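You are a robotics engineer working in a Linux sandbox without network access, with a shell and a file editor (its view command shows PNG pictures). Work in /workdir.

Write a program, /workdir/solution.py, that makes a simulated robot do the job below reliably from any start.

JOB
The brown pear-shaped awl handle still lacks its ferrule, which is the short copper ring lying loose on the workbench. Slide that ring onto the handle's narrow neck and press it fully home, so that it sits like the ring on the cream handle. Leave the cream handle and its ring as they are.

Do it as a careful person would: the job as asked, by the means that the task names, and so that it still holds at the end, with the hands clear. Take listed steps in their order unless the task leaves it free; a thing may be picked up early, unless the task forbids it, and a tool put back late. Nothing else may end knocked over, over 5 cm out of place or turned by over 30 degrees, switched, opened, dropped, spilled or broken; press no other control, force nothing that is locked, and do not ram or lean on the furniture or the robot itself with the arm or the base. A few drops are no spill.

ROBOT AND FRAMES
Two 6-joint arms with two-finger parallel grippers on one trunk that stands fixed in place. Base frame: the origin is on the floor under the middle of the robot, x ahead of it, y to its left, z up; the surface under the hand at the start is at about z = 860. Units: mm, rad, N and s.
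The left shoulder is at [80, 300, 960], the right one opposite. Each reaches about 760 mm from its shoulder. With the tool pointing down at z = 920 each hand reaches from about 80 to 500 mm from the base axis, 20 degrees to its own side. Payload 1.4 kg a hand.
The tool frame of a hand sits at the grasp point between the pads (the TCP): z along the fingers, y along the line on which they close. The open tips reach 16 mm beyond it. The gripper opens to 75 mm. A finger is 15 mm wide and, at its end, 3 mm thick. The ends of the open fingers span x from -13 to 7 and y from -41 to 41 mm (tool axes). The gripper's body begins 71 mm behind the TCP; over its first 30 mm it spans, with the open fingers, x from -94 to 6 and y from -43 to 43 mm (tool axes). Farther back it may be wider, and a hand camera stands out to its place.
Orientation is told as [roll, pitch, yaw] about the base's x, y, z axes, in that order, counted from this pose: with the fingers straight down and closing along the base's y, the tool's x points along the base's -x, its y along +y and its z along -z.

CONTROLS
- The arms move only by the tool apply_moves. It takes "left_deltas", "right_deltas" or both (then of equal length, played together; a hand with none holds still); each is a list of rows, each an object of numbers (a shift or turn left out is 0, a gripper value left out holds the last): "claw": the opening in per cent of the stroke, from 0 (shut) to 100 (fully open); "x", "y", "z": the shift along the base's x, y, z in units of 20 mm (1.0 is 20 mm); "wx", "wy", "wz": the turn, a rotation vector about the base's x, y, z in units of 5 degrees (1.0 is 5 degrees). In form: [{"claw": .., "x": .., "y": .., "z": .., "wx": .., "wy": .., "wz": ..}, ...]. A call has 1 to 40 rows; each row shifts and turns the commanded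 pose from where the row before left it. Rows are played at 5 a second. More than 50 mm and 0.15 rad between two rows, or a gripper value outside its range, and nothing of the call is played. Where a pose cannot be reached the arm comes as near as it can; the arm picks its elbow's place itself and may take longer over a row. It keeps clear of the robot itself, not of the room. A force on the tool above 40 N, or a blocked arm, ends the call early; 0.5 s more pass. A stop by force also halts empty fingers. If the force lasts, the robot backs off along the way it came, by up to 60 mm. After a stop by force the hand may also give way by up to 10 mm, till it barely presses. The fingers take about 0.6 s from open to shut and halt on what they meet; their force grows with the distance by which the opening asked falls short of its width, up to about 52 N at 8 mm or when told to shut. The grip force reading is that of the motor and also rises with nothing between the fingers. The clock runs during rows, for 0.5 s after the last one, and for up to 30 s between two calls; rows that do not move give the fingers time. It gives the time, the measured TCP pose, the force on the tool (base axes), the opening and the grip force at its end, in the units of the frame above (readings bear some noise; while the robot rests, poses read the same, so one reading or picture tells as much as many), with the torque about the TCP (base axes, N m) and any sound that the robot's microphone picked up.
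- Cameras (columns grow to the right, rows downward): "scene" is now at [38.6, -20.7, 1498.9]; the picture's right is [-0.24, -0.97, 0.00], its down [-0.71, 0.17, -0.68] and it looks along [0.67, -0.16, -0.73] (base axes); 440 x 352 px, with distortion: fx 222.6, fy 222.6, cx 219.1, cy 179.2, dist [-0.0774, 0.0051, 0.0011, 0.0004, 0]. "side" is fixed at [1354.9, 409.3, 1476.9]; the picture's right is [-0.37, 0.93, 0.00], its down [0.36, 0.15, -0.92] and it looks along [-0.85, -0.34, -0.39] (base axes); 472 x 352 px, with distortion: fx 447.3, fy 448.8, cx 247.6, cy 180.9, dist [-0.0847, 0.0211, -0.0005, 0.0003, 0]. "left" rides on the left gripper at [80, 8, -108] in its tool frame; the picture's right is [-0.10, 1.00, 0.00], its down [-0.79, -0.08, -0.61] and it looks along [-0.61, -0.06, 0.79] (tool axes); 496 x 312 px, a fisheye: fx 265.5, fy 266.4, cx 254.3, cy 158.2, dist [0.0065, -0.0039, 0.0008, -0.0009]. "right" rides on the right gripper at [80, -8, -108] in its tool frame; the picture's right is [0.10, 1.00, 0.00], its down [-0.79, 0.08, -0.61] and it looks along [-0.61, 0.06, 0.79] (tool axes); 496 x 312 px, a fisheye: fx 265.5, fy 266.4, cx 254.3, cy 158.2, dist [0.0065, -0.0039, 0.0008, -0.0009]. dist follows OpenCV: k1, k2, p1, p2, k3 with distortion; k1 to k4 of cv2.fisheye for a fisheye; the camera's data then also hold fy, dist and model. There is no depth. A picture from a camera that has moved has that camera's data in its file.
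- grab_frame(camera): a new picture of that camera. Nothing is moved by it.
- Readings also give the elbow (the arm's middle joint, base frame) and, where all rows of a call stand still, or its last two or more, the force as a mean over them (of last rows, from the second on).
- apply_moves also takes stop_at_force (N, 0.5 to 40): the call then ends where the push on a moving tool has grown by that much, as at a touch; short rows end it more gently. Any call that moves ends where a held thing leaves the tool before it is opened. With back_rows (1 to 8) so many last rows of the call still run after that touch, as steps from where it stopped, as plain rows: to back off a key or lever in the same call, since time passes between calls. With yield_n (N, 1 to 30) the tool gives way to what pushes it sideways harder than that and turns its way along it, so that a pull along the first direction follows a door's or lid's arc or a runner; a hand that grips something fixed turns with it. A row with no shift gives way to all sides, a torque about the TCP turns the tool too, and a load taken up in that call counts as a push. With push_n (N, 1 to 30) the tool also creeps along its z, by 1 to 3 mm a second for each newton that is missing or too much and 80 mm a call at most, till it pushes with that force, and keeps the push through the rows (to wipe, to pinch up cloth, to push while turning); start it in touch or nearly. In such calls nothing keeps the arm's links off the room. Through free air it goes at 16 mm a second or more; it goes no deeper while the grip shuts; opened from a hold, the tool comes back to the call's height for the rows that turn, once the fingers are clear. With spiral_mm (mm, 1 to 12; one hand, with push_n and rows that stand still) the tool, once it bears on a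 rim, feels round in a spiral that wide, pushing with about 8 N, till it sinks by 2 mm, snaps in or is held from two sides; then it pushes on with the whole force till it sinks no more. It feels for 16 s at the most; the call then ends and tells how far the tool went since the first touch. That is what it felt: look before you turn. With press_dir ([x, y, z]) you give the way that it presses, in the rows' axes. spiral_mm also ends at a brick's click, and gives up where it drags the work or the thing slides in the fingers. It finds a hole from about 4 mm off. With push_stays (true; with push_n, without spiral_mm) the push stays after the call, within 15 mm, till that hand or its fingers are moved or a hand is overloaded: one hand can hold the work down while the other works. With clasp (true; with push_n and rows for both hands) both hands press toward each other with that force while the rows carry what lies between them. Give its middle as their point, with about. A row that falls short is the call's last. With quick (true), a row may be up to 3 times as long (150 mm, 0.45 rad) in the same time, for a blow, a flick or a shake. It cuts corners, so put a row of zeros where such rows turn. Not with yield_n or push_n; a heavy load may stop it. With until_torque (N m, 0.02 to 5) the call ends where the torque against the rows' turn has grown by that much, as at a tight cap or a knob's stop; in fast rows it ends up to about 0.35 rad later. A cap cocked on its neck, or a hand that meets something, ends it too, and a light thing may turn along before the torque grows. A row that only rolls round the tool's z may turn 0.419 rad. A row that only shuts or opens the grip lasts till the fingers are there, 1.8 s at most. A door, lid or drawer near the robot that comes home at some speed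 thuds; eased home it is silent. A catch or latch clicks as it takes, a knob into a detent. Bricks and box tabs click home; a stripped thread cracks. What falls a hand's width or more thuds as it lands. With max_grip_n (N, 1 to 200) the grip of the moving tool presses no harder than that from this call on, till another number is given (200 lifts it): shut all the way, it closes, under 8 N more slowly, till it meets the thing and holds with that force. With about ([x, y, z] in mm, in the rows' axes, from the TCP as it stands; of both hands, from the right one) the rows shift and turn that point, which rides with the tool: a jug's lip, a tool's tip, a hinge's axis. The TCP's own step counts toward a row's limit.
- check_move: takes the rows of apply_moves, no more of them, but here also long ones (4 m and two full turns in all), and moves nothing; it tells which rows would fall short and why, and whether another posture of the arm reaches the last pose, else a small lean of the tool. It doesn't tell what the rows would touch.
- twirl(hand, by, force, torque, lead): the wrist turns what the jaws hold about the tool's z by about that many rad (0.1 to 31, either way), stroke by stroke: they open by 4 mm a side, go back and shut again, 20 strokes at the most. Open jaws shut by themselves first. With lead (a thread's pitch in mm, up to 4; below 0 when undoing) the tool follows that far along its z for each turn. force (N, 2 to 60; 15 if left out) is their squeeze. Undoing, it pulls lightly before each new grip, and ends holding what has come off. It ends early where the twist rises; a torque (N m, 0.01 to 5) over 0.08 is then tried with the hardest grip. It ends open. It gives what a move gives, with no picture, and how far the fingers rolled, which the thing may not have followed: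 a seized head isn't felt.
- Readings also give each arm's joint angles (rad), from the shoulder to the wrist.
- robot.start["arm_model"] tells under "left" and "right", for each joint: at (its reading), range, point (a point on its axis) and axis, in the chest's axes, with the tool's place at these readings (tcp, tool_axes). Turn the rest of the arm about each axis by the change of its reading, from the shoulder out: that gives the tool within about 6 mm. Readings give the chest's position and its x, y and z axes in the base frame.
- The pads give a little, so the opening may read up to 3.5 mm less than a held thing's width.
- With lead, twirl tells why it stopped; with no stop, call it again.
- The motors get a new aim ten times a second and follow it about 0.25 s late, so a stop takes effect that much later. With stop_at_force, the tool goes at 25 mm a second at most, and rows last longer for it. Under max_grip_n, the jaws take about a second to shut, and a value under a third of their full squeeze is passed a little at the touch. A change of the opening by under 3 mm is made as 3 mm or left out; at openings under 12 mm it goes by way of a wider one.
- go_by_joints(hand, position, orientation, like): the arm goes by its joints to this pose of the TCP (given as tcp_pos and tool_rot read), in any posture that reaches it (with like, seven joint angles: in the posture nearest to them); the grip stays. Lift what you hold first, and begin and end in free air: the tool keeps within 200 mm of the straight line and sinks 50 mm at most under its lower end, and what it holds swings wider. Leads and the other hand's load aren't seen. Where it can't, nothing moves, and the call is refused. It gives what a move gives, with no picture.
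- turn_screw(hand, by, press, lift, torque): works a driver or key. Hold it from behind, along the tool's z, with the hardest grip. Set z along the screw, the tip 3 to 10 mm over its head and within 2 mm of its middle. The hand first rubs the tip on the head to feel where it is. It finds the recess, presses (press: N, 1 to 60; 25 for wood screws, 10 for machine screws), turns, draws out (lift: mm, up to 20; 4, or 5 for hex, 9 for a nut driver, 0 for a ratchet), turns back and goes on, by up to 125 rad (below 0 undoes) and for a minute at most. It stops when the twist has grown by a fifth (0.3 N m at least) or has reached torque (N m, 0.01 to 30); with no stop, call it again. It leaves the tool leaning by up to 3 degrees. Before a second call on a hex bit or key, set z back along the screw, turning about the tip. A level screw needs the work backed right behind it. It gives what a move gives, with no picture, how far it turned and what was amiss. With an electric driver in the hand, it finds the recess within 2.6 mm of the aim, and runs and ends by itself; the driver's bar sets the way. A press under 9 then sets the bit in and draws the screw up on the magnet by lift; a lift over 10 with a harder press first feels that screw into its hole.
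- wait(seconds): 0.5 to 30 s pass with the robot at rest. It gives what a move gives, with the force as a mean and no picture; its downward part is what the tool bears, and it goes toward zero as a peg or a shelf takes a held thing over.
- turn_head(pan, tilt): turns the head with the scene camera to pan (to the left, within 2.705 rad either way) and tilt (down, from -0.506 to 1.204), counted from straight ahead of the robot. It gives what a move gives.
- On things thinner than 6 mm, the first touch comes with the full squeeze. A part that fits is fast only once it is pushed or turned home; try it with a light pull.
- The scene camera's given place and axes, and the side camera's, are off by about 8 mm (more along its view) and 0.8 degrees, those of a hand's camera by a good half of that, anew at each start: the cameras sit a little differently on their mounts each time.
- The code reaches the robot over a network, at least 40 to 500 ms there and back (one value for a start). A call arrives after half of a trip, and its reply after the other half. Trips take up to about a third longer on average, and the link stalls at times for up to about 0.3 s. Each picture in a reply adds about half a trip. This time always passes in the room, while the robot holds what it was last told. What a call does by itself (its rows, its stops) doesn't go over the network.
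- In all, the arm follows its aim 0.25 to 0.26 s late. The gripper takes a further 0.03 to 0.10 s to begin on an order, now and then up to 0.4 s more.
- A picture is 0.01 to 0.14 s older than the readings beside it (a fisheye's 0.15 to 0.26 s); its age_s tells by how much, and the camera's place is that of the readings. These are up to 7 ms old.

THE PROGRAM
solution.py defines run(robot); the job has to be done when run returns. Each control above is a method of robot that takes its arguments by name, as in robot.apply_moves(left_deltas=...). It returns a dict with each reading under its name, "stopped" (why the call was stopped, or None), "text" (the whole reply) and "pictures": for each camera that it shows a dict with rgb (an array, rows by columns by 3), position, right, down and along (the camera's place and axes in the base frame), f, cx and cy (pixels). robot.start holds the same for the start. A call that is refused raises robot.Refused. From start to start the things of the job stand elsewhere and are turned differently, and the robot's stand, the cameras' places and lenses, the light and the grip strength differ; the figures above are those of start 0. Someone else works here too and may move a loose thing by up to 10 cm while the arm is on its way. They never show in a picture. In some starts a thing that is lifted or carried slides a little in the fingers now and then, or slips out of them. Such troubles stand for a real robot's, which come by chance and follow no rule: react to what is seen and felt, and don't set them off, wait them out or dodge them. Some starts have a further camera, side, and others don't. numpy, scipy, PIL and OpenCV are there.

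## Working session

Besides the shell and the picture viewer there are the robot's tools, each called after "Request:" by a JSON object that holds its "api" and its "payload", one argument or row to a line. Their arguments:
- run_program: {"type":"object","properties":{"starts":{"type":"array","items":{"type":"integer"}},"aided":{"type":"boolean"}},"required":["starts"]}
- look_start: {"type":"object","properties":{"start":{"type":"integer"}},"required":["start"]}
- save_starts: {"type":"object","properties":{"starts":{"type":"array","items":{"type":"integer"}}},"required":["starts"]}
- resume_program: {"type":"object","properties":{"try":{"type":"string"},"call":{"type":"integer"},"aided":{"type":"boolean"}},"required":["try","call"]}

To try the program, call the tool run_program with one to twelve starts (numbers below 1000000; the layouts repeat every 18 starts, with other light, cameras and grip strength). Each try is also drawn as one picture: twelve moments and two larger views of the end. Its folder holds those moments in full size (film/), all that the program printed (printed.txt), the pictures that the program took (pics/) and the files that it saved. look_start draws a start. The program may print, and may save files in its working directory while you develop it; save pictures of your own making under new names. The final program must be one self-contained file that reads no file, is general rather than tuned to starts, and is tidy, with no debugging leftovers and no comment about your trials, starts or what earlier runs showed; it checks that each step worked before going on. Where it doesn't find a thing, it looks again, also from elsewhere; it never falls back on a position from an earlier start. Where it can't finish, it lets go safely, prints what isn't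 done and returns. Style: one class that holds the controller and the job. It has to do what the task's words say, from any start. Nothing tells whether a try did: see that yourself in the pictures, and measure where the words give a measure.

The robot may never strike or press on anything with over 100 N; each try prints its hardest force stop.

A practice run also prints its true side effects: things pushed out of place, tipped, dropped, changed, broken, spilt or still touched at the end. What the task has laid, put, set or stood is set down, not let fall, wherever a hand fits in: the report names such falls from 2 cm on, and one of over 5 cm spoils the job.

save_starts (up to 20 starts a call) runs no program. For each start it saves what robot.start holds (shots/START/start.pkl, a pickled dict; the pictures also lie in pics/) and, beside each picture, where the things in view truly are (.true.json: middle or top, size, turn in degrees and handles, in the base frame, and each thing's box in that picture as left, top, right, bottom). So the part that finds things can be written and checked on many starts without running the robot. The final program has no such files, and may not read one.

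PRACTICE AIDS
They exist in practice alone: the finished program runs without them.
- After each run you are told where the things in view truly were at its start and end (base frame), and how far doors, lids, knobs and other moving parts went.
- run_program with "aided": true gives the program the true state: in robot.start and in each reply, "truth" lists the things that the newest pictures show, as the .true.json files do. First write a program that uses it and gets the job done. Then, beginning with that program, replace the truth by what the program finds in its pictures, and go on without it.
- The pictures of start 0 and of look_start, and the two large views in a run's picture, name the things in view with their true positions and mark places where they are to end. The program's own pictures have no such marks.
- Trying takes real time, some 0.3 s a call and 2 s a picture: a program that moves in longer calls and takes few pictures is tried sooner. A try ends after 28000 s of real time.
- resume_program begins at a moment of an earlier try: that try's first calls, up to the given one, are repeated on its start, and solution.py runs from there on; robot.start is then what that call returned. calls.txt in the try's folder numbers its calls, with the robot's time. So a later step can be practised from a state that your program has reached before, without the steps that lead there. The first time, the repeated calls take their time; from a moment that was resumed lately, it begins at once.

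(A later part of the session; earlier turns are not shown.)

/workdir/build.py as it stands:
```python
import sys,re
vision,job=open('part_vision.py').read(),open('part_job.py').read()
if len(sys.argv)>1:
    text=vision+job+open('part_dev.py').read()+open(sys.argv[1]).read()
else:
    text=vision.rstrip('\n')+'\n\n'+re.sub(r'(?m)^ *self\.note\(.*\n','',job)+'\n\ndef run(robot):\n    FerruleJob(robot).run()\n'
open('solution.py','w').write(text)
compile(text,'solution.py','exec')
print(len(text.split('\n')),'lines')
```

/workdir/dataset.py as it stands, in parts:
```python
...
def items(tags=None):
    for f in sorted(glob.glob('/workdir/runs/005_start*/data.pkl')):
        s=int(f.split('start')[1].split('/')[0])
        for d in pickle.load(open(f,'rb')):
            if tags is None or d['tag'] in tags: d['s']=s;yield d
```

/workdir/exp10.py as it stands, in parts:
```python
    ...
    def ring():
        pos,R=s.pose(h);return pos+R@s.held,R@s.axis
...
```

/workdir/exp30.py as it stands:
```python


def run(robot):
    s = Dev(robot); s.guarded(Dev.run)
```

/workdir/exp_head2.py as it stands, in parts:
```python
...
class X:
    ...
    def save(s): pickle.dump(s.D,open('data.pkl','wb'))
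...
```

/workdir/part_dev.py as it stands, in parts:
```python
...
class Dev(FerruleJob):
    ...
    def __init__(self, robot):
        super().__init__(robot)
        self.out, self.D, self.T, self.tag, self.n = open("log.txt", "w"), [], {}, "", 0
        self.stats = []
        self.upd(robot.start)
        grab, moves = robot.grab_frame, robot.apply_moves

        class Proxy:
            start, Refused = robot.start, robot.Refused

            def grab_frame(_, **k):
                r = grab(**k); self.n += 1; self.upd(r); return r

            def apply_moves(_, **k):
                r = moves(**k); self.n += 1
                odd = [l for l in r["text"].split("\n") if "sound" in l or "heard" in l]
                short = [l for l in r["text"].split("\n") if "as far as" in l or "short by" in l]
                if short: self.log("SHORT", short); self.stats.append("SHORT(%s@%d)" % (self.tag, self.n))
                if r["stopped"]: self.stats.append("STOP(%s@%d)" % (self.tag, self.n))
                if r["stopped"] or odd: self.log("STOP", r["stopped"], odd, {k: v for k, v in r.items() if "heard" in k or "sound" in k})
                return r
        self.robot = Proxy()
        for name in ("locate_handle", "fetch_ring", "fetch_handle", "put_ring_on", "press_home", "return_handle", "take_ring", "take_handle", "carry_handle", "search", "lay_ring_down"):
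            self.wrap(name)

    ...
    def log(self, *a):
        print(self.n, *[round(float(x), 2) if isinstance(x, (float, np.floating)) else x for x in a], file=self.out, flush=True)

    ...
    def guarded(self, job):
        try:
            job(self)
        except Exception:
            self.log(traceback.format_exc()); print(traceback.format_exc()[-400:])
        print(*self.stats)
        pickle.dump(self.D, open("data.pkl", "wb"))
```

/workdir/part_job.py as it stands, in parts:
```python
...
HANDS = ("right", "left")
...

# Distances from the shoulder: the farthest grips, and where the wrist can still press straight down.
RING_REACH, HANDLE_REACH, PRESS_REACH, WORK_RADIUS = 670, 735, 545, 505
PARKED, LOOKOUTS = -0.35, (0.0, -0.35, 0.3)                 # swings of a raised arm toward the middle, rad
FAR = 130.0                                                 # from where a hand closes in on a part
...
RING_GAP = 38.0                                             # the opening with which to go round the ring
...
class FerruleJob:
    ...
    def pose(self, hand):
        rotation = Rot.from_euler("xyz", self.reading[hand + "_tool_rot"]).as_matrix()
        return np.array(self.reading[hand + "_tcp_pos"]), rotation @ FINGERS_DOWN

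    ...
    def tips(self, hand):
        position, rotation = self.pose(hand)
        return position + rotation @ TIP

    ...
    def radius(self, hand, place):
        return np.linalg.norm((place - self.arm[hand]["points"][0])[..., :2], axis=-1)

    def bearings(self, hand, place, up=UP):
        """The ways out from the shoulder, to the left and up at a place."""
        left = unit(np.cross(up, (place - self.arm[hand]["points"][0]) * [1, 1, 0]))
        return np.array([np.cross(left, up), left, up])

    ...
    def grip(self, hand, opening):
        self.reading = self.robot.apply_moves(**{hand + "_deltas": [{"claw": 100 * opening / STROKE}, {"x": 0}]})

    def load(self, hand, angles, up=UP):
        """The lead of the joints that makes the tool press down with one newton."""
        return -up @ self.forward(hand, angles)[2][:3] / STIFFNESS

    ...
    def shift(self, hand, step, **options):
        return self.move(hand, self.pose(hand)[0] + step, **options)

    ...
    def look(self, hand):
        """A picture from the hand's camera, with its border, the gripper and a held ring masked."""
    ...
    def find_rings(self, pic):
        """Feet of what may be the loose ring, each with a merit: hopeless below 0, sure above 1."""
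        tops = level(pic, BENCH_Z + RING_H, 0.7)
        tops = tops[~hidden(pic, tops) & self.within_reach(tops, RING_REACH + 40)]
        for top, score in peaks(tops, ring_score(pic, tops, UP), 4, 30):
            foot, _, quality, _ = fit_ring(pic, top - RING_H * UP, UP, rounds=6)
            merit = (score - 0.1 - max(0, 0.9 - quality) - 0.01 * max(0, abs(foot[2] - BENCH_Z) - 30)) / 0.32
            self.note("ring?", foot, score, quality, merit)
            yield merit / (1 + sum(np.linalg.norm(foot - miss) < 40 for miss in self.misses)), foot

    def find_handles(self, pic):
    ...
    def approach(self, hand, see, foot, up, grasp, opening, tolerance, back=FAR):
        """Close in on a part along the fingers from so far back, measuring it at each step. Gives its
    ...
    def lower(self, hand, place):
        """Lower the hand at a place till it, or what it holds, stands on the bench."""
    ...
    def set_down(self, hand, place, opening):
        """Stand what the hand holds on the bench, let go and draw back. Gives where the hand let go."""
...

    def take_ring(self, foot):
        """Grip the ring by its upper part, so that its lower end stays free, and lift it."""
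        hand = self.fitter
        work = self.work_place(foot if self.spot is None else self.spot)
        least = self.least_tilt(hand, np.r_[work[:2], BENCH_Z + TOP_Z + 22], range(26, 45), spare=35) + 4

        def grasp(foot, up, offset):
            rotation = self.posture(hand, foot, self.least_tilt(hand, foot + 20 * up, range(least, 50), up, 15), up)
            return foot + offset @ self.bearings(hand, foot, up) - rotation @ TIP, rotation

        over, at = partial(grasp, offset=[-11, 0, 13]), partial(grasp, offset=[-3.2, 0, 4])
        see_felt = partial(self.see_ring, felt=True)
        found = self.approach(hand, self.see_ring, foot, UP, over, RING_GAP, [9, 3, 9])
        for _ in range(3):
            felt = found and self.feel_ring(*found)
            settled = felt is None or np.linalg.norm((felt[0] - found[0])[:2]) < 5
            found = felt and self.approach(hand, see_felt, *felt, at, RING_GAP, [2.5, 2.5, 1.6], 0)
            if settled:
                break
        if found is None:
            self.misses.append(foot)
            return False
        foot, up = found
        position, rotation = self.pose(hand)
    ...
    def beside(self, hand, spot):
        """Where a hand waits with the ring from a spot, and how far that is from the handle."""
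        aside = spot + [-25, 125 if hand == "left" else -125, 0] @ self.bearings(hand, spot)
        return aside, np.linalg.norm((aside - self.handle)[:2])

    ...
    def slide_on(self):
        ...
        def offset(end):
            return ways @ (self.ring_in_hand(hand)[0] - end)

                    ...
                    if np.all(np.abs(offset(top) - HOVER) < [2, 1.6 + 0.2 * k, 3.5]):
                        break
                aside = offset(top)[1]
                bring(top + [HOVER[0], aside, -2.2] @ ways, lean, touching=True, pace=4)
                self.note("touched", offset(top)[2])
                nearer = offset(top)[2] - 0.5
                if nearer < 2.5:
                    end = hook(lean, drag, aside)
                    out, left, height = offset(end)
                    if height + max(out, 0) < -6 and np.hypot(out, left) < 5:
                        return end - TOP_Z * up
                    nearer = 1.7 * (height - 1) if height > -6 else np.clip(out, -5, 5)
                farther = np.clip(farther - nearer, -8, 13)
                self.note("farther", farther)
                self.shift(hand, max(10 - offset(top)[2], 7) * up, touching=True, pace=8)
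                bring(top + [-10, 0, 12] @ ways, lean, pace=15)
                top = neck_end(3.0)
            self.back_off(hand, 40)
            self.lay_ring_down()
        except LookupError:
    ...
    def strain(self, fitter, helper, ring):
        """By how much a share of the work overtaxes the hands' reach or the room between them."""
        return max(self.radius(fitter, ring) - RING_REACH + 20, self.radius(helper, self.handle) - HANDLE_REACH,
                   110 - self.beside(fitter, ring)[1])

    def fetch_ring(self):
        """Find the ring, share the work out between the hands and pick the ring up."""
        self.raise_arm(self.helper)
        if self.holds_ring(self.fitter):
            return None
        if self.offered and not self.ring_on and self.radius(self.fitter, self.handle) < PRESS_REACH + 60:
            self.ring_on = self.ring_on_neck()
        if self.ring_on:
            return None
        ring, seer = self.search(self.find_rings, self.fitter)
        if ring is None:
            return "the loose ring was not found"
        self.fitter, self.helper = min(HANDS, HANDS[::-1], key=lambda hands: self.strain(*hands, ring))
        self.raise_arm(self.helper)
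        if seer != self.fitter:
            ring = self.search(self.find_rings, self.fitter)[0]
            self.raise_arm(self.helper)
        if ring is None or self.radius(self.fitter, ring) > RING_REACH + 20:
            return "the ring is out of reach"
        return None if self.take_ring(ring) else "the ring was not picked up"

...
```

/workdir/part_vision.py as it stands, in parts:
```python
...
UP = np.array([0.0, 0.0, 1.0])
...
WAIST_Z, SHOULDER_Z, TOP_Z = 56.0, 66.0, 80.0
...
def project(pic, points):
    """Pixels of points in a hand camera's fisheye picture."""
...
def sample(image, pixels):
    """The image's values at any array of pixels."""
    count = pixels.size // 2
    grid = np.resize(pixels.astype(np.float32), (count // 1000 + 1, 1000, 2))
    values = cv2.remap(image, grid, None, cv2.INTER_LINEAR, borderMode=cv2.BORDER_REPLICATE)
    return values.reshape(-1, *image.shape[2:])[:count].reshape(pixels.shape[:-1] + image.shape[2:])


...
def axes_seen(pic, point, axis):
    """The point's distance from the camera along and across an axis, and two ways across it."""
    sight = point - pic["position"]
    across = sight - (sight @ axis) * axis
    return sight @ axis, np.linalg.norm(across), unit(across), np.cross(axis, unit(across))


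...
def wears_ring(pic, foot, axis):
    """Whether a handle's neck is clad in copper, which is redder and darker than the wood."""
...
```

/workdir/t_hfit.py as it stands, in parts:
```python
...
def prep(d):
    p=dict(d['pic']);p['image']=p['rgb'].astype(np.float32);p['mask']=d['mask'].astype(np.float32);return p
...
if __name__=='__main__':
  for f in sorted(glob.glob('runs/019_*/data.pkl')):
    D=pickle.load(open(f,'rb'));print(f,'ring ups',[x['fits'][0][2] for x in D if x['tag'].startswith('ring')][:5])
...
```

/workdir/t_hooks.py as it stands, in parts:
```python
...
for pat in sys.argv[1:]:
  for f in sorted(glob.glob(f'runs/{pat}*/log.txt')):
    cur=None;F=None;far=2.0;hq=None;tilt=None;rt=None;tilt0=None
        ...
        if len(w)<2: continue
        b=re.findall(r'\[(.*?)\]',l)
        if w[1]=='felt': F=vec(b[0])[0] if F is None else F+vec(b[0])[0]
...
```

```bash
cd /workdir && cp part_job.py part_job_v9.py && python3 - <<'E'
s=open('part_job.py').read()
def rep(a,b):
    global s
    assert s.count(a)==1,(a,s.count(a))
    s=s.replace(a,b)
rep('''# Distances from the shoulder: the farthest grips, and where the wrist can still press straight down.
RING_REACH, HANDLE_REACH, PRESS_REACH, WORK_RADIUS = 670, 735, 545, 505
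''','''# Distances from the shoulder: the farthest grips, how far out the camera still looks down into a
# ring between the fingers, and where the wrist can still press straight down.
RING_REACH, HANDLE_REACH, RING_SIGHT, PRESS_REACH, WORK_RADIUS = 670, 735, 622, 545, 505
''')
rep('''    def take_ring(self, foot):
''','''    def draw_ring_in(self, foot, up):
        """Pinch a far ring roughly and stand it nearer. Gives where it should be now."""
        hand = self.fitter
        step = (RING_SIGHT - 60 - self.radius(hand, foot)) * self.bearings(hand, foot)[0]
        self.shift(hand, foot + [3, 0, 8] @ self.bearings(hand, foot, up) - self.tips(hand))
        self.lower(hand, self.pose(hand)[0])
        self.shift(hand, 1.0 * UP, touching=True)
        self.grip(hand, 0)
        self.shift(hand, step + 10 * UP, pace=10)
        self.set_down(hand, self.pose(hand)[0], RING_GAP)
        return foot + step

    def take_ring(self, foot):
''')
rep('''        found = self.approach(hand, self.see_ring, foot, UP, over, RING_GAP, [9, 3, 9])
''','''        found = self.approach(hand, self.see_ring, foot, UP, over, RING_GAP, [9, 3, 9])
        if found and self.radius(hand, found[0]) > RING_SIGHT:
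            found = self.approach(hand, self.see_ring, self.draw_ring_in(*found), UP, over, RING_GAP, [9, 3, 9])
''')
rep('''        """By how much a share of the work overtaxes the hands' reach or the room between them."""
        return max(self.radius(fitter, ring) - RING_REACH + 20, self.radius(helper, self.handle) - HANDLE_REACH,
                   110 - self.beside(fitter, ring)[1])
''','''        """By how much a share of the work overtaxes the hands' reach, the room between them or
        the room beside the handle on the way to the ring."""
        out, left, _ = self.bearings(fitter, ring) @ (self.handle - ring)
        return max(self.radius(fitter, ring) - RING_REACH + 20, self.radius(helper, self.handle) - HANDLE_REACH,
                   110 - self.beside(fitter, ring)[1], 70 - abs(left) if out < 10 else -np.inf)
''')
open('part_job.py','w').write(s)
E
python3 - <<'E'
import numpy as np
L={0:((479,62),(530,-150)),1:((639,102),),2:((551,2),(587,-92)),3:((514,151),(630,-50)),4:((548,126),(480,-100)),5:((635,175),(552,14)),6:((527,64),),7:((470,42),(430,-50)),8:((675,-12),),9:((693,38),(587,-21)),10:((489,62),(530,-50)),11:((559,28),),12:((566,60),(480,-200)),13:((675,-44),),14:((605,35),),15:((617,-24),),16:((679,173),(587,-21)),17:((678,141),(552,14))}
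S={'right':np.array([80,-300.]),'left':np.array([80,300.])}
def strain(f,h,H,R,new):
    o=(R-S[f])/np.linalg.norm(R-S[f]);l=np.array([-o[1],o[0]])
    aside=R-25*o+(125 if f=='left' else -125)*l
    t=[np.linalg.norm(R-S[f])-650,np.linalg.norm(H-S[h])-735,110-np.linalg.norm(aside-H)]
    if new and (H-R)@o<10: t.append(70-abs((H-R)@l))
    return max(t)
rng=np.random.default_rng(0)
for k,v in L.items():
    H=np.array(v[0],float);R=np.array(v[1] if len(v)>1 else (552,-57),float)
    out=[]
    for new in (0,1):
        c=0
        for i in range(500):
            h,r=H+rng.normal(0,15,2),R+rng.normal(0,15,2)
            c+=strain('left','right',h,r,new)<strain('right','left',h,r,new)
        out+=[round(strain('right','left',H,R,new)),round(strain('left','right',H,R,new)),c/500]
    print(k,out)
E
cat > exp38.py <<'E'


def run(robot):
    s = Dev(robot)
    s.grip("right", 75); s.grip("left", 75)
    s.guarded(Dev.run)
E
grep -n "^14[0-9] " runs/046_start99991/calls.txt; python3 build.py exp30.py
```

```text
0 [-176, -14, np.float64(0.0), -176, -14, np.float64(0.0)]
1 [-119, 56, np.float64(0.0), -119, 56, np.float64(0.0)]
2 [-102, 15, np.float64(0.0), -31, 18, np.float64(0.0)]
3 [-46, 2, np.float64(0.0), -46, 2, np.float64(0.0)]
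4 [-203, -10, np.float64(0.0), -203, -10, np.float64(0.0)]
5 [-83, 53, np.float64(0.0), -83, 53, np.float64(0.0)]
6 [-119, 29, np.float64(0.0), -119, 29, np.float64(0.0)]
7 [-99, 76, np.float64(0.0), -99, 76, np.float64(0.0)]
8 [-63, 13, np.float64(0.026), -63, 13, np.float64(0.022)]
9 [-68, 25, np.float64(0.006), -68, 25, np.float64(0.004)]
10 [-135, 12, np.float64(0.0), -135, 12, np.float64(0.0)]
11 [-99, 53, np.float64(0.0), -99, 53, np.float64(0.0)]
12 [-193, -10, np.float64(0.0), -193, -10, np.float64(0.0)]
13 [-48, -12, np.float64(0.2), -48, -12, np.float64(0.216)]
14 [-105, 87, np.float64(0.0), -105, 87, np.float64(0.0)]
15 [-48, 28, np.float64(0.038), -48, 28, np.float64(0.036)]
16 [-71, 28, np.float64(0.0), -71, 28, np.float64(0.0)]
17 [-83, 27, np.float64(0.0), -83, 27, np.float64(0.0)]
140:140 178.1 s apply_moves
141:141 179.7 s apply_moves
142:142 179.7 s grab_frame
143:143 181.4 s apply_moves
144:144 183.9 s apply_moves
145:145 185.9 s apply_moves
146:146 185.9 s grab_frame
147:147 188.1 s apply_moves
148:148 190.8 s apply_moves
149:149 190.9 s grab_frame
1455 lines
```

```bash
cd /workdir && python3 - <<'E'
s=open('part_job.py').read()
a='''        self.fitter, self.helper = min(HANDS, HANDS[::-1], key=lambda hands: self.strain(*hands, ring))
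'''
b='''        if self.strain(self.helper, self.fitter, ring) < self.strain(self.fitter, self.helper, ring) - 25:
            self.fitter, self.helper = self.helper, self.fitter
'''
assert s.count(a)==1
open('part_job.py','w').write(s.replace(a,b))
d=open('part_dev.py').read()
d=d.replace('"take_ring", "take_handle"','"take_ring", "draw_ring_in", "take_handle"')
open('part_dev.py','w').write(d)
E
python3 build.py exp30.py
```

```text
1456 lines
```

Request:
{"api": "resume_program", "payload": {
  "try": "046_start99991",
  "call": 144,
  "aided": true
}}

```text
start 99991: the program ran to its end; ended at 721 s after 379 calls; force stops 0; side effects: ferrule tipped; walnut awl handle was pushed out of place; picture: runs/048_start99991/film.png
truly, at the start (base frame, mm): walnut awl handle middle [639.0, 102.0, 900.0], turned -87.0 degrees; caliper slider middle [505.0, -351.0, 864.0], slid to -0.0 (shut 0.0, open 120.0); sliding caliper middle [554.0, -314.0, 863.0], turned 45.0 degrees; half-inch copper pipe middle [580.0, -361.0, 868.0], turned -134.0 degrees; steel awl shaft middle [636.0, -381.0, 862.0], turned -45.0 degrees; copper ferrule middle [552.0, -57.0, 867.0], turned -135.0 degrees; pencil middle [686.0, -233.0, 864.0], turned -50.0 degrees; steel awl shaft middle [672.0, -417.0, 862.0], turned 140.0 degrees; paint brush middle [583.0, -548.0, 868.0], turned -45.0 degrees; cherry blank middle [742.0, -184.0, 880.0], turned -48.0 degrees; wooden mallet middle [781.0, -477.0, 890.0], turned -135.0 degrees; maple blank middle [792.0, -127.0, 880.0], turned -43.0 degrees; maple awl handle middle [849.0, -297.0, 900.0], turned -135.0 degrees
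truly, at the end (base frame, mm): walnut awl handle middle [506.0, -72.0, 900.0], turned -104.0 degrees; caliper slider middle [505.0, -351.0, 864.0], slid to -0.0 (shut 0.0, open 120.0); sliding caliper middle [554.0, -314.0, 863.0], turned 45.0 degrees; half-inch copper pipe middle [580.0, -361.0, 868.0], turned -134.0 degrees; steel awl shaft middle [636.0, -381.0, 862.0], turned -45.0 degrees; pencil middle [686.0, -233.0, 864.0], turned -50.0 degrees; steel awl shaft middle [672.0, -417.0, 862.0], turned 140.0 degrees; cherry blank middle [742.0, -184.0, 880.0], turned -48.0 degrees; copper ferrule middle [619.0, 16.0, 868.0], turned -128.0 degrees; paint brush middle [626.0, -569.0, 868.0], turned -74.0 degrees; wooden mallet middle [782.0, -477.0, 890.0], turned -135.0 degrees; maple blank middle [792.0, -127.0, 880.0], turned -43.0 degrees; copper ferrule middle [849.0, -297.0, 933.0], turned -135.0 degrees; maple awl handle middle [849.0, -297.0, 900.0], turned -135.0 degrees
truly, parts that move: caliper slider slides from 0 (shut) to 120 (open) mm: -0 at the start, -0 to -0 on the way, -0 at the end; grinder switch turns from -16 (shut) to 16 (open) degrees: -16 at the start, -16 to -16 on the way, -16 at the end
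Not done: the loose ring was not found.
F-2 G t-0.9 8/4:0 t2.0 9/6:0 t1.5 7/3:1 t1.5 10/4:1 t0.9 6/5:0 t1.6 8/8:-11 r0.0 the ring was not seen on the standing handle the ring was not picked up the ring was not picked up the ring was not picked up the ring was not picked up the ring was not picked up the ring was not picked up the loose ring was not found G
```

```bash
cd /workdir && L=runs/048_start99991/log.txt; awk '/== take_ring/{f=1} f' $L | awk '/== end press_home/{print; exit} {print}' | grep "== \|felt\|miss\|righted\|deeper\| at \|held\|rim\|recess\|righting" | grep -v "lay_ring\|search" | cut -c1-130 | awk '{if ($2=="held") {h++; if (h%6) next}; if ($2=="miss") {m++; if (m%3) next}; print}' | head -70
```

```text
25 == take_ring
31 miss [ 16.9   2.  -10.7]
33 == draw_ring_in
45 == end draw_ring_in [561.   45.3 851. ] t 244.5
49 miss [ 32.4  -0.8 -34.5]
56 felt [-1.6 -0.2  0.6] [575.2  40.8 852.5]
58 miss [0.4 1.3 2.2]
62 == end take_ring True t 261.8
62 == end fetch_ring None t 261.8
62 == fetch_handle
63 == take_handle
67 miss [ 93.5  -1.8 -86. ]
73 miss [-1.6 -0.1  1. ]
74 == end take_handle (array([507.7, -64.6, 876. ]), array([0., 0., 1.])) t 276.3
74 == carry_handle
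88 == end carry_handle True t 294.6
89 == end fetch_handle None t 298.4
89 == put_ring_on
98 righting [-1.  -0.8  2. ]
100 at [-4.6  0.2  4. ] true [-4.5 -0.1  5. ] [518.  58. 900.] 0 9
106 held [ 8.  -1.3 21.5] 37.81 0.98
106 righted [ 5.9  0.4 -1. ] 8 4 true [5.8 1.9 0. ] [518.  57. 900.] 0 1
111 at [-5.5  1.4  2.7] true [-2.3  2.2  2. ] [518.  57. 900.] 0 11
117 righted [0.9 1.3 0.7] 9 6 true [5.8 1.9 0. ] [521.  56. 901.] 5 1
122 at [-5.2  1.7  4. ] true [-0.1  2.2  3. ] [518.  57. 900.] 0 8
124 held [ 8.2 -0.7 21.5] 39.13 0.98
124 at [-3.6  1.2  4.9] true [1.3 1.8 4. ] [518.  57. 900.] 0 9
130 righted [6.4 0.7 1.2] 7 3 true [10.7  1.2  0. ] [518.  57. 900.] 0 0
135 at [-6.3  1.2  5. ] true [-2.3  2.2  5. ] [518.  57. 900.] 0 12
141 righted [4.9 1.3 1. ] 10 4 true [9.4 1.6 0. ] [519.  57. 900.] 0 1
146 held [ 8.1 -0.6 21.4] 39.13 0.98
146 at [-4.8  1.   4.6] true [-0.9  1.8  4. ] [519.  57. 900.] 0 7
152 righted [-0.1  0.9  0.4] 6 5 true [4. 1. 0.] [521.  56. 901.] 3 2
157 at [-5.8  1.7  4. ] true [-0.9  1.8  3. ] [519.  57. 900.] 0 9
159 at [-5.1  0.4  4.2] true [-0.5  0.9  4. ] [519.  57. 900.] 0 10
165 righted [  4.5   2.  -11.4] 8 8 true [  9.8   0.7 -13. ] [514.  60. 902.] 9 3
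168 == end put_ring_on None t 399.2
168 == press_home
172 rim False
172 recess 0 true [107.6  10.6 -79. ] [519.  57. 900.] 0 90
172 == end press_home the ring was not seen on the standing handle t 403.3
```

```bash
cd /workdir && cat > t_on.py <<'E'
import glob,re,sys,pickle,numpy as np,cv2
from t_hfit import prep
from part_vision import *
from PIL import Image
def vec(s): return np.array(s.split(),float)
def value(pic,foot,axis,zs=(70,72,74,76)):
    away, side = axes_seen(pic, foot, axis)[2:]
    neck = [foot + z * axis + y * side - 7 * away for z in zs for y in (-3.5, 0, 3.5)]
    body = [foot + z * axis - 10 * away for z in range(25, 56, 5)]
    neck, body = (np.median(sample(pic["image"], project(pic, np.array(part))), 0) for part in (neck, body))
    return np.log((neck + 5) / (body + 5)) @ [1, -2, 0]
res={'ON':[],'OFF':[],'top':[]};tiles={'ON':[],'OFF':[]}
for pat in sys.argv[1:]:
  for f in sorted(glob.glob(f'runs/{pat}*/log.txt')):
    try: D={d['n']:d for d in pickle.load(open(f.replace('log.txt','data.pkl'),'rb'))}
    except Exception: continue
    for l in open(f):
        w=l.split()
        if len(w)<2: continue
        b=re.findall(r'\[(.*?)\]',l)
        if w[1]=='held': hq=float(w[-1])
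        if w[1] in('righted','deeper') and len(b)>1 and int(w[0]) in D:
            m,t=vec(b[0]),vec(b[1]);d=D[int(w[0])]
            if m[2]>-6 or 'fits' not in d: continue
            k='ON' if np.hypot(*t[:2])<3.5 and t[2]<-4 else 'top' if t[2]>-4 else 'OFF'
            p=prep(d);ft=d['fits'][0]
            res[k].append((round(value(p,ft[1],ft[2]),2),hq,f[5:-8],m.tolist()))
            if k in tiles:
                c=np.round(project(p,ft[1]+72*ft[2])).astype(int)
                tiles[k].append(cv2.resize(p['rgb'][c[1]-35:c[1]+35,c[0]-35:c[0]+35],None,fx=2.1,fy=2.1,interpolation=cv2.INTER_CUBIC))
for k in res:
    r=sorted(res[k]);print(k,len(r),'copper',[x[0] for x in r]);print('  hq',sorted(x[1] for x in r))
print(sorted(res['ON'])[:3])
T=(tiles['OFF'][::2]+tiles['ON'][::3])[:20];T+=[0*T[0]]*(20-len(T))
Image.fromarray(np.vstack([np.hstack(T[:10]),np.hstack(T[10:])])).save('v.png')
E
python3 t_on.py 03 04
```

```text
ON 78 copper [np.float64(0.37), np.float64(0.89), np.float64(0.94), np.float64(0.98), np.float64(1.03), np.float64(1.03), np.float64(1.1), np.float64(1.22), np.float64(1.23), np.float64(1.24), np.float64(1.25), np.float64(1.31), np.float64(1.33), np.float64(1.33), np.float64(1.37), np.float64(1.38), np.float64(1.39), np.float64(1.4), np.float64(1.41), np.float64(1.42), np.float64(1.43), np.float64(1.46), np.float64(1.46), np.float64(1.5), np.float64(1.5), np.float64(1.51), np.float64(1.52), np.float64(1.52), np.float64(1.53), np.float64(1.53), np.float64(1.55), np.float64(1.56), np.float64(1.56), np.float64(1.57), np.float64(1.58), np.float64(1.59), np.float64(1.59), np.float64(1.59), np.float64(1.59), np.float64(1.6), np.float64(1.61), np.float64(1.61), np.float64(1.61), np.float64(1.62), np.float64(1.62), np.float64(1.62), np.float64(1.65), np.float64(1.65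), np.float64(1.65), np.float64(1.65), np.float64(1.66), np.float64(1.66), np.float64(1.67), np.float64(1.68), np.float64(1.68), np.float64(1.68), np.float64(1.71), np.float64(1.72), np.float64(1.72), np.float64(1.72), np.float64(1.73), np.float64(1.73), np.float64(1.74), np.float64(1.75), np.float64(1.76), np.float64(1.77), np.float64(1.77), np.float64(1.77), np.float64(1.78), np.float64(1.78), np.float64(1.79), np.float64(1.85), np.float64(1.86), np.float64(1.87), np.float64(1.88), np.float64(1.89), np.float64(1.89), np.float64(1.96)]
  hq [0.86, 0.87, 0.87, 0.88, 0.88, 0.88, 0.88, 0.89, 0.89, 0.89, 0.89, 0.89, 0.9, 0.9, 0.9, 0.91, 0.91, 0.91, 0.91, 0.91, 0.91, 0.91, 0.91, 0.92, 0.92, 0.92, 0.92, 0.92, 0.92, 0.93, 0.93, 0.93, 0.93, 0.93, 0.93, 0.93, 0.93, 0.93, 0.93, 0.93, 0.94, 0.94, 0.94, 0.94, 0.94, 0.94, 0.94, 0.94, 0.94, 0.94, 0.94, 0.95, 0.95, 0.95, 0.95, 0.95, 0.95, 0.95, 0.95, 0.95, 0.95, 0.95, 0.95, 0.95, 0.95, 0.96, 0.96, 0.96, 0.96, 0.96, 0.96, 0.97, 0.97, 0.97, 0.97, 0.97, 0.97, 0.97]
OFF 11 copper [np.float64(0.31), np.float64(0.32), np.float64(0.33), np.float64(0.34), np.float64(0.35), np.float64(0.42), np.float64(0.43), np.float64(0.46), np.float64(0.5), np.float64(0.5), np.float64(0.57)]
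  hq [0.76, 0.76, 0.77, 0.78, 0.8, 0.85, 0.85, 0.87, 0.87, 0.87, 0.88]
top 0 copper []
  hq []
[(np.float64(0.37), 0.96, '039_start301', [5.1, 0.1, -8.5]), (np.float64(0.89), 0.95, '039_start301', [2.9, 0.2, -11.3]), (np.float64(0.94), 0.94, '040_start301', [-4.3, 0.6, -10.9])]
```

View /workdir/v.png

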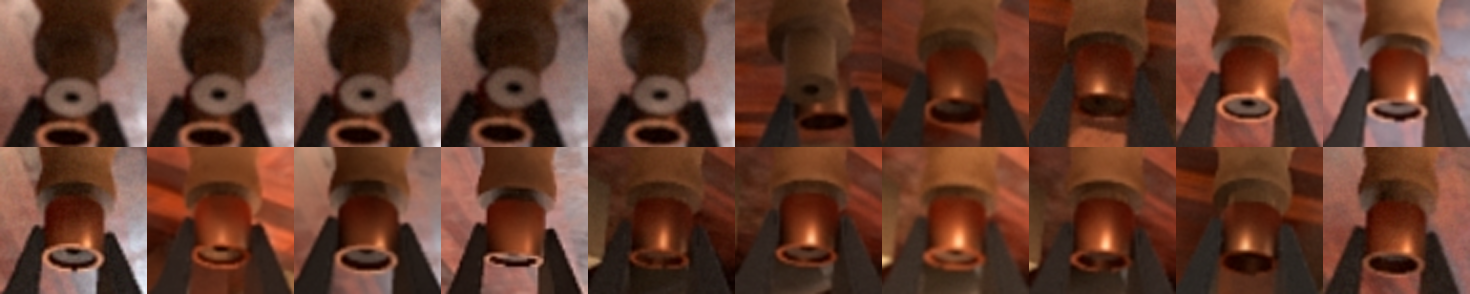

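```bash
cd /workdir && python3 - <<'E'
import glob,re,numpy as np
def vec(s): return np.array(s.split(),float)
T=[];F=[]
for f in sorted(glob.glob('runs/03[0-9]*/log.txt')+glob.glob('runs/04*/log.txt')):
    k=None;seen={}
    for l in open(f):
        w=l.split()
        if len(w)<3: continue
        if '== take_ring' in l or 'end draw_ring_in' in l: k=0;last=None;seen={}
        if 'end take_ring' in l: k=None
        if k is None: continue
        if w[1]=='ring' and 'true' in l:
            b=re.findall(r'\[(.*?)\]',l);q,s=map(float,l.split(']')[2].split()[:2])
            if q>0.84 and (w[0] not in seen or q>seen[w[0]][0]): seen[w[0]]=(q,s,np.linalg.norm((vec(b[0])-vec(b[2]))[:2]),int(w[-1]))
        if w[1]=='miss' and w[0] in seen:
            q,s,d,tilt=seen[w[0]]
            (T if d<55 and tilt<20 else F).append((k,q,s,f[5:-8],w[0]));k+=1
for k in (0,1,2):
    a=np.array([t[1:3] for t in T if t[0]==k]);print('true',k,len(a),np.sort(a[:,0])[:6],np.sort(a[:,1])[:8])
for x in F: print(x)
E
grep "end search\|== end take_ring\|draw_ring\|felt" runs/048_start99991/log.txt | awk '$1>172' | cut -c1-110 | head -40; grep "ring?" runs/044_start4*/log.txt 2>/dev/null | head -1
```

```text
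true 0 90 [0.92 0.94 0.94 0.94 0.94 0.95] [0.55 0.55 0.67 0.69 0.71 0.78 0.78 0.78]
true 1 90 [0.94 0.95 0.95 0.95 0.95 0.95] [0.32 0.5  0.51 0.52 0.56 0.59 0.64 0.68]
true 2 89 [0.94 0.94 0.94 0.94 0.95 0.95] [0.12 0.21 0.34 0.35 0.35 0.39 0.5  0.51]
(0, 0.89, 0.06, '031_start117', '99')
(0, 0.88, 0.42, '031_start117', '123')
(0, 0.88, 0.16, '031_start117', '173')
(0, 0.88, 0.22, '031_start117', '218')
(3, 0.95, 0.1, '040_start301', '175')
(4, 0.94, 0.06, '040_start301', '221')
(0, 0.9, 0.13, '046_start99991', '273')
(1, 0.87, 0.05, '046_start99991', '275')
(2, 0.9, 0.08, '046_start99991', '277')
(3, 0.91, 0.03, '046_start99991', '279')
(0, 0.9, 0.1, '046_start99991', '414')
(0, 0.95, 0.52, '048_start99991', '213')
(1, 0.92, 0.41, '048_start99991', '215')
(0, 0.96, 0.63, '048_start99991', '242')
(1, 0.92, 0.24, '048_start99991', '244')
(0, 0.95, 0.7, '048_start99991', '271')
(1, 0.91, 0.33, '048_start99991', '273')
(0, 0.95, 0.7, '048_start99991', '299')
(1, 0.88, 0.26, '048_start99991', '301')
(0, 0.95, 0.55, '048_start99991', '328')
176 == end search (array([549. ,  84.8, 858.2]), 'right') t 409.7
187 == end search (array([475.5, 194. , 854.1]), 'left') t 427.3
190 == end take_ring False t 430.9
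193 == end search (array([549.9,  86. , 857.7]), 'right') t 434.9
211 == end search (array([ 569.9, -519.7,  830.1]), 'right') t 463.9
218 == end take_ring False t 472.5
222 == end search (array([501.9,  77.6, 855.6]), 'left') t 478.4
240 == end search (array([ 592. , -515.6,  828.4]), 'right') t 509.2
247 == end take_ring False t 517.5
251 == end search (array([501.6,  77.1, 855.4]), 'left') t 523.4
269 == end search (array([ 616.1, -511.5,  829.6]), 'right') t 554.1
275 == end take_ring False t 562.9
279 == end search (array([501. ,  76.7, 856.7]), 'left') t 568.8
297 == end search (array([ 629.5, -514.5,  824.3]), 'right') t 599.2
304 == end take_ring False t 608.2
308 == end search (array([501.1,  77.3, 855. ]), 'left') t 614.0
326 == end search (array([ 639.8, -499.2,  847. ]), 'right') t 644.6
331 == end take_ring False t 651.3
335 == end search (array([501.2,  77.3, 855.7]), 'left') t 657.6
353 == end search (None, None) t 688.0
```

```bash
cd /workdir && python3 - <<'E'
s=open('part_job.py').read()
def rep(a,b):
    global s
    assert s.count(a)==1,(a,s.count(a))
    s=s.replace(a,b)
rep('''            yield merit / (1 + sum(np.linalg.norm(foot - miss) < 40 for miss in self.misses)), foot
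''','''            misses = sum(np.linalg.norm(foot - miss) < 40 for miss in self.misses)
            yield merit / (1 + misses) - 0.1 * misses, foot
''')
rep('''                    out, left, height = offset(end)
                    if height + max(out, 0) < -6 and np.hypot(out, left) < 5:
                        return end - TOP_Z * up
''','''                    foot, (out, left, height) = end - TOP_Z * up, offset(end)
                    if height < -6 and np.hypot(out, left) < 5.5 and wears_ring(self.look(hand), foot, up):
                        return foot
''')
open('part_job.py','w').write(s)
t=open('t_on.py').read()
t=t.replace("value(p,ft[1],ft[2]),2)","float(value(p,ft[1]+80*(ft[2]-U),U)),2)").replace("            p=prep(d);","            U=d['pose'][1]@d['held'][1];p=prep(d);")
t=t.replace("print(k,len(r),'copper',[x[0] for x in r]);print('  hq',sorted(x[1] for x in r))","print(k,len(r),[x[0] for x in r][:12])")
open('t_on.py','w').write(t)
E
python3 t_on.py 03 04; python3 build.py exp30.py
```

```text
ON 78 [0.36, 0.81, 0.91, 0.98, 0.99, 1.05, 1.06, 1.1, 1.14, 1.24, 1.3, 1.3]
OFF 11 [0.26, 0.28, 0.29, 0.3, 0.4, 0.41, 0.45, 0.45, 0.46, 0.49, 0.51]
top 0 []
[(0.36, 0.96, '039_start301', [5.1, 0.1, -8.5]), (0.81, 0.94, '040_start301', [-4.3, 0.6, -10.9]), (0.91, 0.95, '039_start301', [2.9, 0.2, -11.3])]
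1457 lines
```

Request:
{"api": "resume_program", "payload": {
  "try": "046_start99991",
  "call": 144,
  "aided": true
}}

```text
start 99991: the program ran to its end; ended at 1333 s after 864 calls; force stops 0; side effects: walnut awl handle was pushed out of place; picture: runs/049_start99991/film.png
truly, at the start (base frame, mm): walnut awl handle middle [639.0, 102.0, 900.0], turned -87.0 degrees; caliper slider middle [505.0, -351.0, 864.0], slid to -0.0 (shut 0.0, open 120.0); sliding caliper middle [554.0, -314.0, 863.0], turned 45.0 degrees; half-inch copper pipe middle [580.0, -361.0, 868.0], turned -134.0 degrees; steel awl shaft middle [636.0, -381.0, 862.0], turned -45.0 degrees; copper ferrule middle [552.0, -57.0, 867.0], turned -135.0 degrees; pencil middle [686.0, -233.0, 864.0], turned -50.0 degrees; steel awl shaft middle [672.0, -417.0, 862.0], turned 140.0 degrees; paint brush middle [583.0, -548.0, 868.0], turned -45.0 degrees; cherry blank middle [742.0, -184.0, 880.0], turned -48.0 degrees; wooden mallet middle [781.0, -477.0, 890.0], turned -135.0 degrees; maple blank middle [792.0, -127.0, 880.0], turned -43.0 degrees; maple awl handle middle [849.0, -297.0, 900.0], turned -135.0 degrees
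truly, at the end (base frame, mm): walnut awl handle middle [508.0, -75.0, 900.0], turned -108.0 degrees; caliper slider middle [505.0, -351.0, 864.0], slid to -0.0 (shut 0.0, open 120.0); sliding caliper middle [554.0, -314.0, 863.0], turned 45.0 degrees; copper ferrule middle [508.0, -75.0, 934.0], turned -118.0 degrees; half-inch copper pipe middle [580.0, -361.0, 868.0], turned -134.0 degrees; steel awl shaft middle [636.0, -381.0, 862.0], turned -45.0 degrees; pencil middle [686.0, -233.0, 864.0], turned -50.0 degrees; steel awl shaft middle [672.0, -417.0, 862.0], turned 140.0 degrees; cherry blank middle [742.0, -184.0, 880.0], turned -48.0 degrees; paint brush middle [583.0, -548.0, 868.0], turned -45.0 degrees; wooden mallet middle [781.0, -477.0, 890.0], turned -135.0 degrees; maple blank middle [792.0, -127.0, 880.0], turned -43.0 degrees; copper ferrule middle [849.0, -297.0, 933.0], turned -135.0 degrees; maple awl handle middle [849.0, -297.0, 900.0], turned -135.0 degrees
truly, parts that move: caliper slider slides from 0 (shut) to 120 (open) mm: -0 at the start, -0 to -0 on the way, -0 at the end
Not done: the ring was not seen on the standing handle.
the ring was not picked up the ring was not picked up the ring was not picked up F7 F-5 F1 G t0.3 8/4:0 t1.9 9/6:0 t1.9 7/3:0 t0.5 10/4:0 t1.0 6/5:0 t1.0 8/8:-11 t0.8 8/4:1 t0.4 9/6:0 t0.3 7/3:0 t2.5 10/4:1 t0.9 6/5:0 t0.9 8/8:0 the ring did not go onto the neck F1 t-0.4 8/4:-12 t-1.7 9/6:-12 t-4.0 7/3:-3 t-0.9 10/4:-11 t1.6 6/5:1 t-3.7 8/8:-11 t3.4 t-2.6 9/6:-11 t3.9 t1.8 10/4:0 t1.6 6/5:1 t-3.2 8/8:-10 the ring did not go onto the neck F1 t-1.8 8/4:-11 t-2.3 9/6:-12 t-1.0 7/3:-3 t-1.7 10/4:-12 t2.1 6/5:1 t0.5 8/8:-10 t3.5 t3.1 t-0.9 7/3:-12 t2.5 10/4:1 t2.3 6/5:1 t0.7 8/8:-11 the ring did not go onto the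 neck F0 t-1.8 8/4:-11 t-0.5 9/6:-12 r1.9 r1.8 r0.0 the ring was not seen on the standing handle r0.0 the ring was not seen on the standing handle G
```

```bash
cd /workdir && python3 t_on.py 049; grep -n "recess\| rim \|== end take_ring\|draw_ring" runs/049_start99991/log.txt | cut -c1-140 | head -30
```

```text
ON 15 [0.62, 0.66, 0.68, 0.68, 0.69, 0.72, 0.72, 0.72, 0.73, 0.73, 0.74, 0.75]
OFF 0 []
top 0 []
[(0.62, 0.89, '049_start99991', [-0.0, -1.4, -11.9]), (0.66, 0.92, '049_start99991', [-2.4, 0.1, -12.3]), (0.68, 0.94, '049_start99991', [-3.1, 0.3, -12.0])]
66:33 == draw_ring_in
82:45 == end draw_ring_in [561.2  45.8 853. ] t 245.1
121:60 == end take_ring False t 263.8
173:78 == end take_ring False t 289.8
277:119 == end take_ring False t 351.5
393:163 == draw_ring_in
407:174 == end draw_ring_in [561.2  45.7 852.5] t 434.5
474:203 == end take_ring True t 465.5
841:419 == end take_ring True t 752.2
1150:595 == end take_ring True t 981.5
1451:774 == end take_ring True t 1214.0
1509:815 rim (array([494.8,  73.6, 938.3]), np.float64(1.8545553361385407))
1510:815 recess 1.85 true [  0.   0. -13.] [489.  68. 900.] 0 0
1513:817 rim False
1516:819 rim (array([489.9,  75.1, 935.9]), np.float64(1.8346268866185738))
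1517:819 recess 1.83 true [  0.   0. -13.] [489.  68. 900.] 0 0
1520:821 rim (array([490.7,  75.5, 940.1]), np.float64(2.1964094609231526))
1524:823 rim False
1527:825 rim False
1528:825 recess 0 true [  0.   0. -13.] [489.  68. 900.] 0 0
1557:836 rim False
1558:836 recess 0 true [  0.   0. -13.] [489.  68. 900.] 0 0
```

View /workdir/v.png

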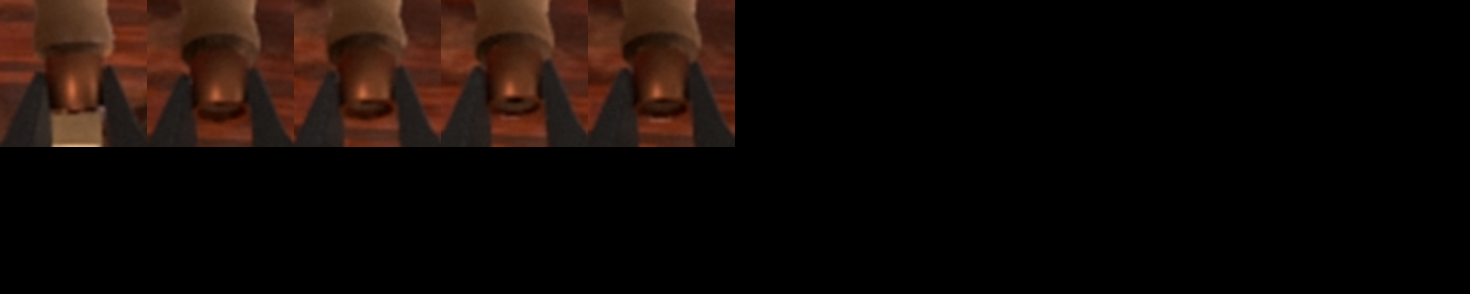

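```bash
cd /workdir && cat > t_clad.py <<'E'
import glob,pickle,numpy as np
from t_hfit import prep
from part_vision import *
rows=[]
for f in sorted(glob.glob('runs/0[34]*/data.pkl')):
    try: D=pickle.load(open(f,'rb'))
    except Exception: continue
    for d in D:
        ft=[x for x in d.get('fits',[]) if x[0]=='handle']
        T=d['T']
        if not ft or len(T)<4 or ft[0][3]<0.15 or T['htilt']>12: continue
        if not d['tag'].startswith(('put_ring_on','press_home','fetch_ring')): continue
        p=prep(d);foot,axis=ft[0][1:3]
        if np.linalg.norm(foot+75*axis-p['position'])>240 or np.linalg.norm((foot-T['handle'])[:2])>45: continue
        o=T['ring']-T['handle']-[0,0,47];lat=np.hypot(*o[:2])
        if lat<3.5 and o[2]<-9.5: k=1
        elif o[2]>0 or lat>8.5: k=0
        else: continue
        away, side = axes_seen(p, foot, axis)[2:]
        neck=np.array([[foot + z * axis + y * side - 7 * away for y in (-5,-3.5,-1.8,0,1.8,3.5,5)] for z in (68,70,72,74,76)])
        body=np.array([foot + z * axis - 10 * away for z in range(25, 56, 5)])
        waist=np.array([foot + z * axis + y*side - 10 * away for z in (52,56,60,63) for y in (-5,0,5)])
        rows.append(dict(k=k,run=f[5:-9],n=d['n'],cam=d['cam'],neck=sample(p['image'],project(p,neck)),body=sample(p['image'],project(p,body)),waist=sample(p['image'],project(p,waist)),beside=lat>8.5 and lat<14 and o[2]<-5))
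pickle.dump(rows,open('clad.pkl','wb'));print(len(rows),sum(r['k'] for r in rows))
E
python3 t_clad.py; cat > t_clad2.py <<'E'
import pickle,numpy as np
np.set_printoptions(suppress=True,precision=2,linewidth=200)
R=pickle.load(open('clad.pkl','rb'));k=np.array([r['k'] for r in R]);left=np.array([r['cam']=='left' for r in R])
med=lambda a:np.median(a.reshape(-1,3),0)
for ref in ('body','waist'):
  X=np.array([np.log((med(r['neck'][1:,[1,3,5]])+5)/(med(r[ref])+5)) for r in R])
  for w in ([1,-2,0],[1,-1.6,0],[1,-1.3,0],[1,-1,0],[1,-1.5,.5],[1,-1,-.3],[1,-.5,-.5],[1,-2,.7]):
    v=X@w;a,b=np.sort(v[k==1]),np.sort(v[k==0])[::-1]
    print(ref,w,'clad',a[[0,2,5,20,len(a)//2]],'bare',b[[0,2,5,20,len(b)//2]])
E
python3 t_clad2.py
```

```text
1194 599
body [1, -2, 0] clad [0.61 0.69 0.74 0.89 1.6 ] bare [1.65 1.5  1.33 0.74 0.4 ]
body [1, -1.6, 0] clad [0.46 0.5  0.53 0.65 1.2 ] bare [1.25 1.09 0.98 0.5  0.27]
body [1, -1.3, 0] clad [0.35 0.36 0.38 0.47 0.9 ] bare [0.95 0.78 0.73 0.33 0.17]
body [1, -1, 0] clad [0.2  0.22 0.24 0.28 0.59] bare [0.66 0.49 0.47 0.17 0.07]
body [1, -1.5, 0.5] clad [0.13 0.14 0.17 0.21 0.36] bare [0.5  0.43 0.35 0.09 0.02]
body [1, -1, -0.3] clad [0.38 0.41 0.43 0.51 1.02] bare [1.05 0.83 0.79 0.39 0.2 ]
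body [1, -0.5, -0.5] clad [0.25 0.3  0.31 0.36 0.79] bare [0.81 0.6  0.56 0.3  0.12]
body [1, -2, 0.7] clad [0.2  0.26 0.28 0.34 0.59] bare [0.74 0.71 0.58 0.24 0.09]
waist [1, -2, 0] clad [0.34 0.45 0.49 0.63 1.35] bare [1.36 1.25 1.08 0.43 0.12]
waist [1, -1.6, 0] clad [0.28 0.33 0.36 0.47 1.03] bare [1.06 0.92 0.78 0.28 0.07]
waist [1, -1.3, 0] clad [0.23 0.25 0.27 0.36 0.78] bare [0.84 0.67 0.59 0.18 0.04]
waist [1, -1, 0] clad [0.16 0.18 0.18 0.24 0.54] bare [0.61 0.43 0.42 0.09 0.01]
waist [1, -1.5, 0.5] clad [0.11 0.13 0.15 0.19 0.36] bare [0.51 0.37 0.34 0.08 0.  ]
waist [1, -1, -0.3] clad [0.25 0.27 0.29 0.39 0.89] bare [0.9  0.72 0.64 0.19 0.05]
waist [1, -0.5, -0.5] clad [0.19 0.21 0.22 0.29 0.71] bare [0.72 0.53 0.49 0.11 0.01]
waist [1, -2, 0.7] clad [0.15 0.19 0.22 0.28 0.53] bare [0.69 0.59 0.5  0.16 0.04]
```

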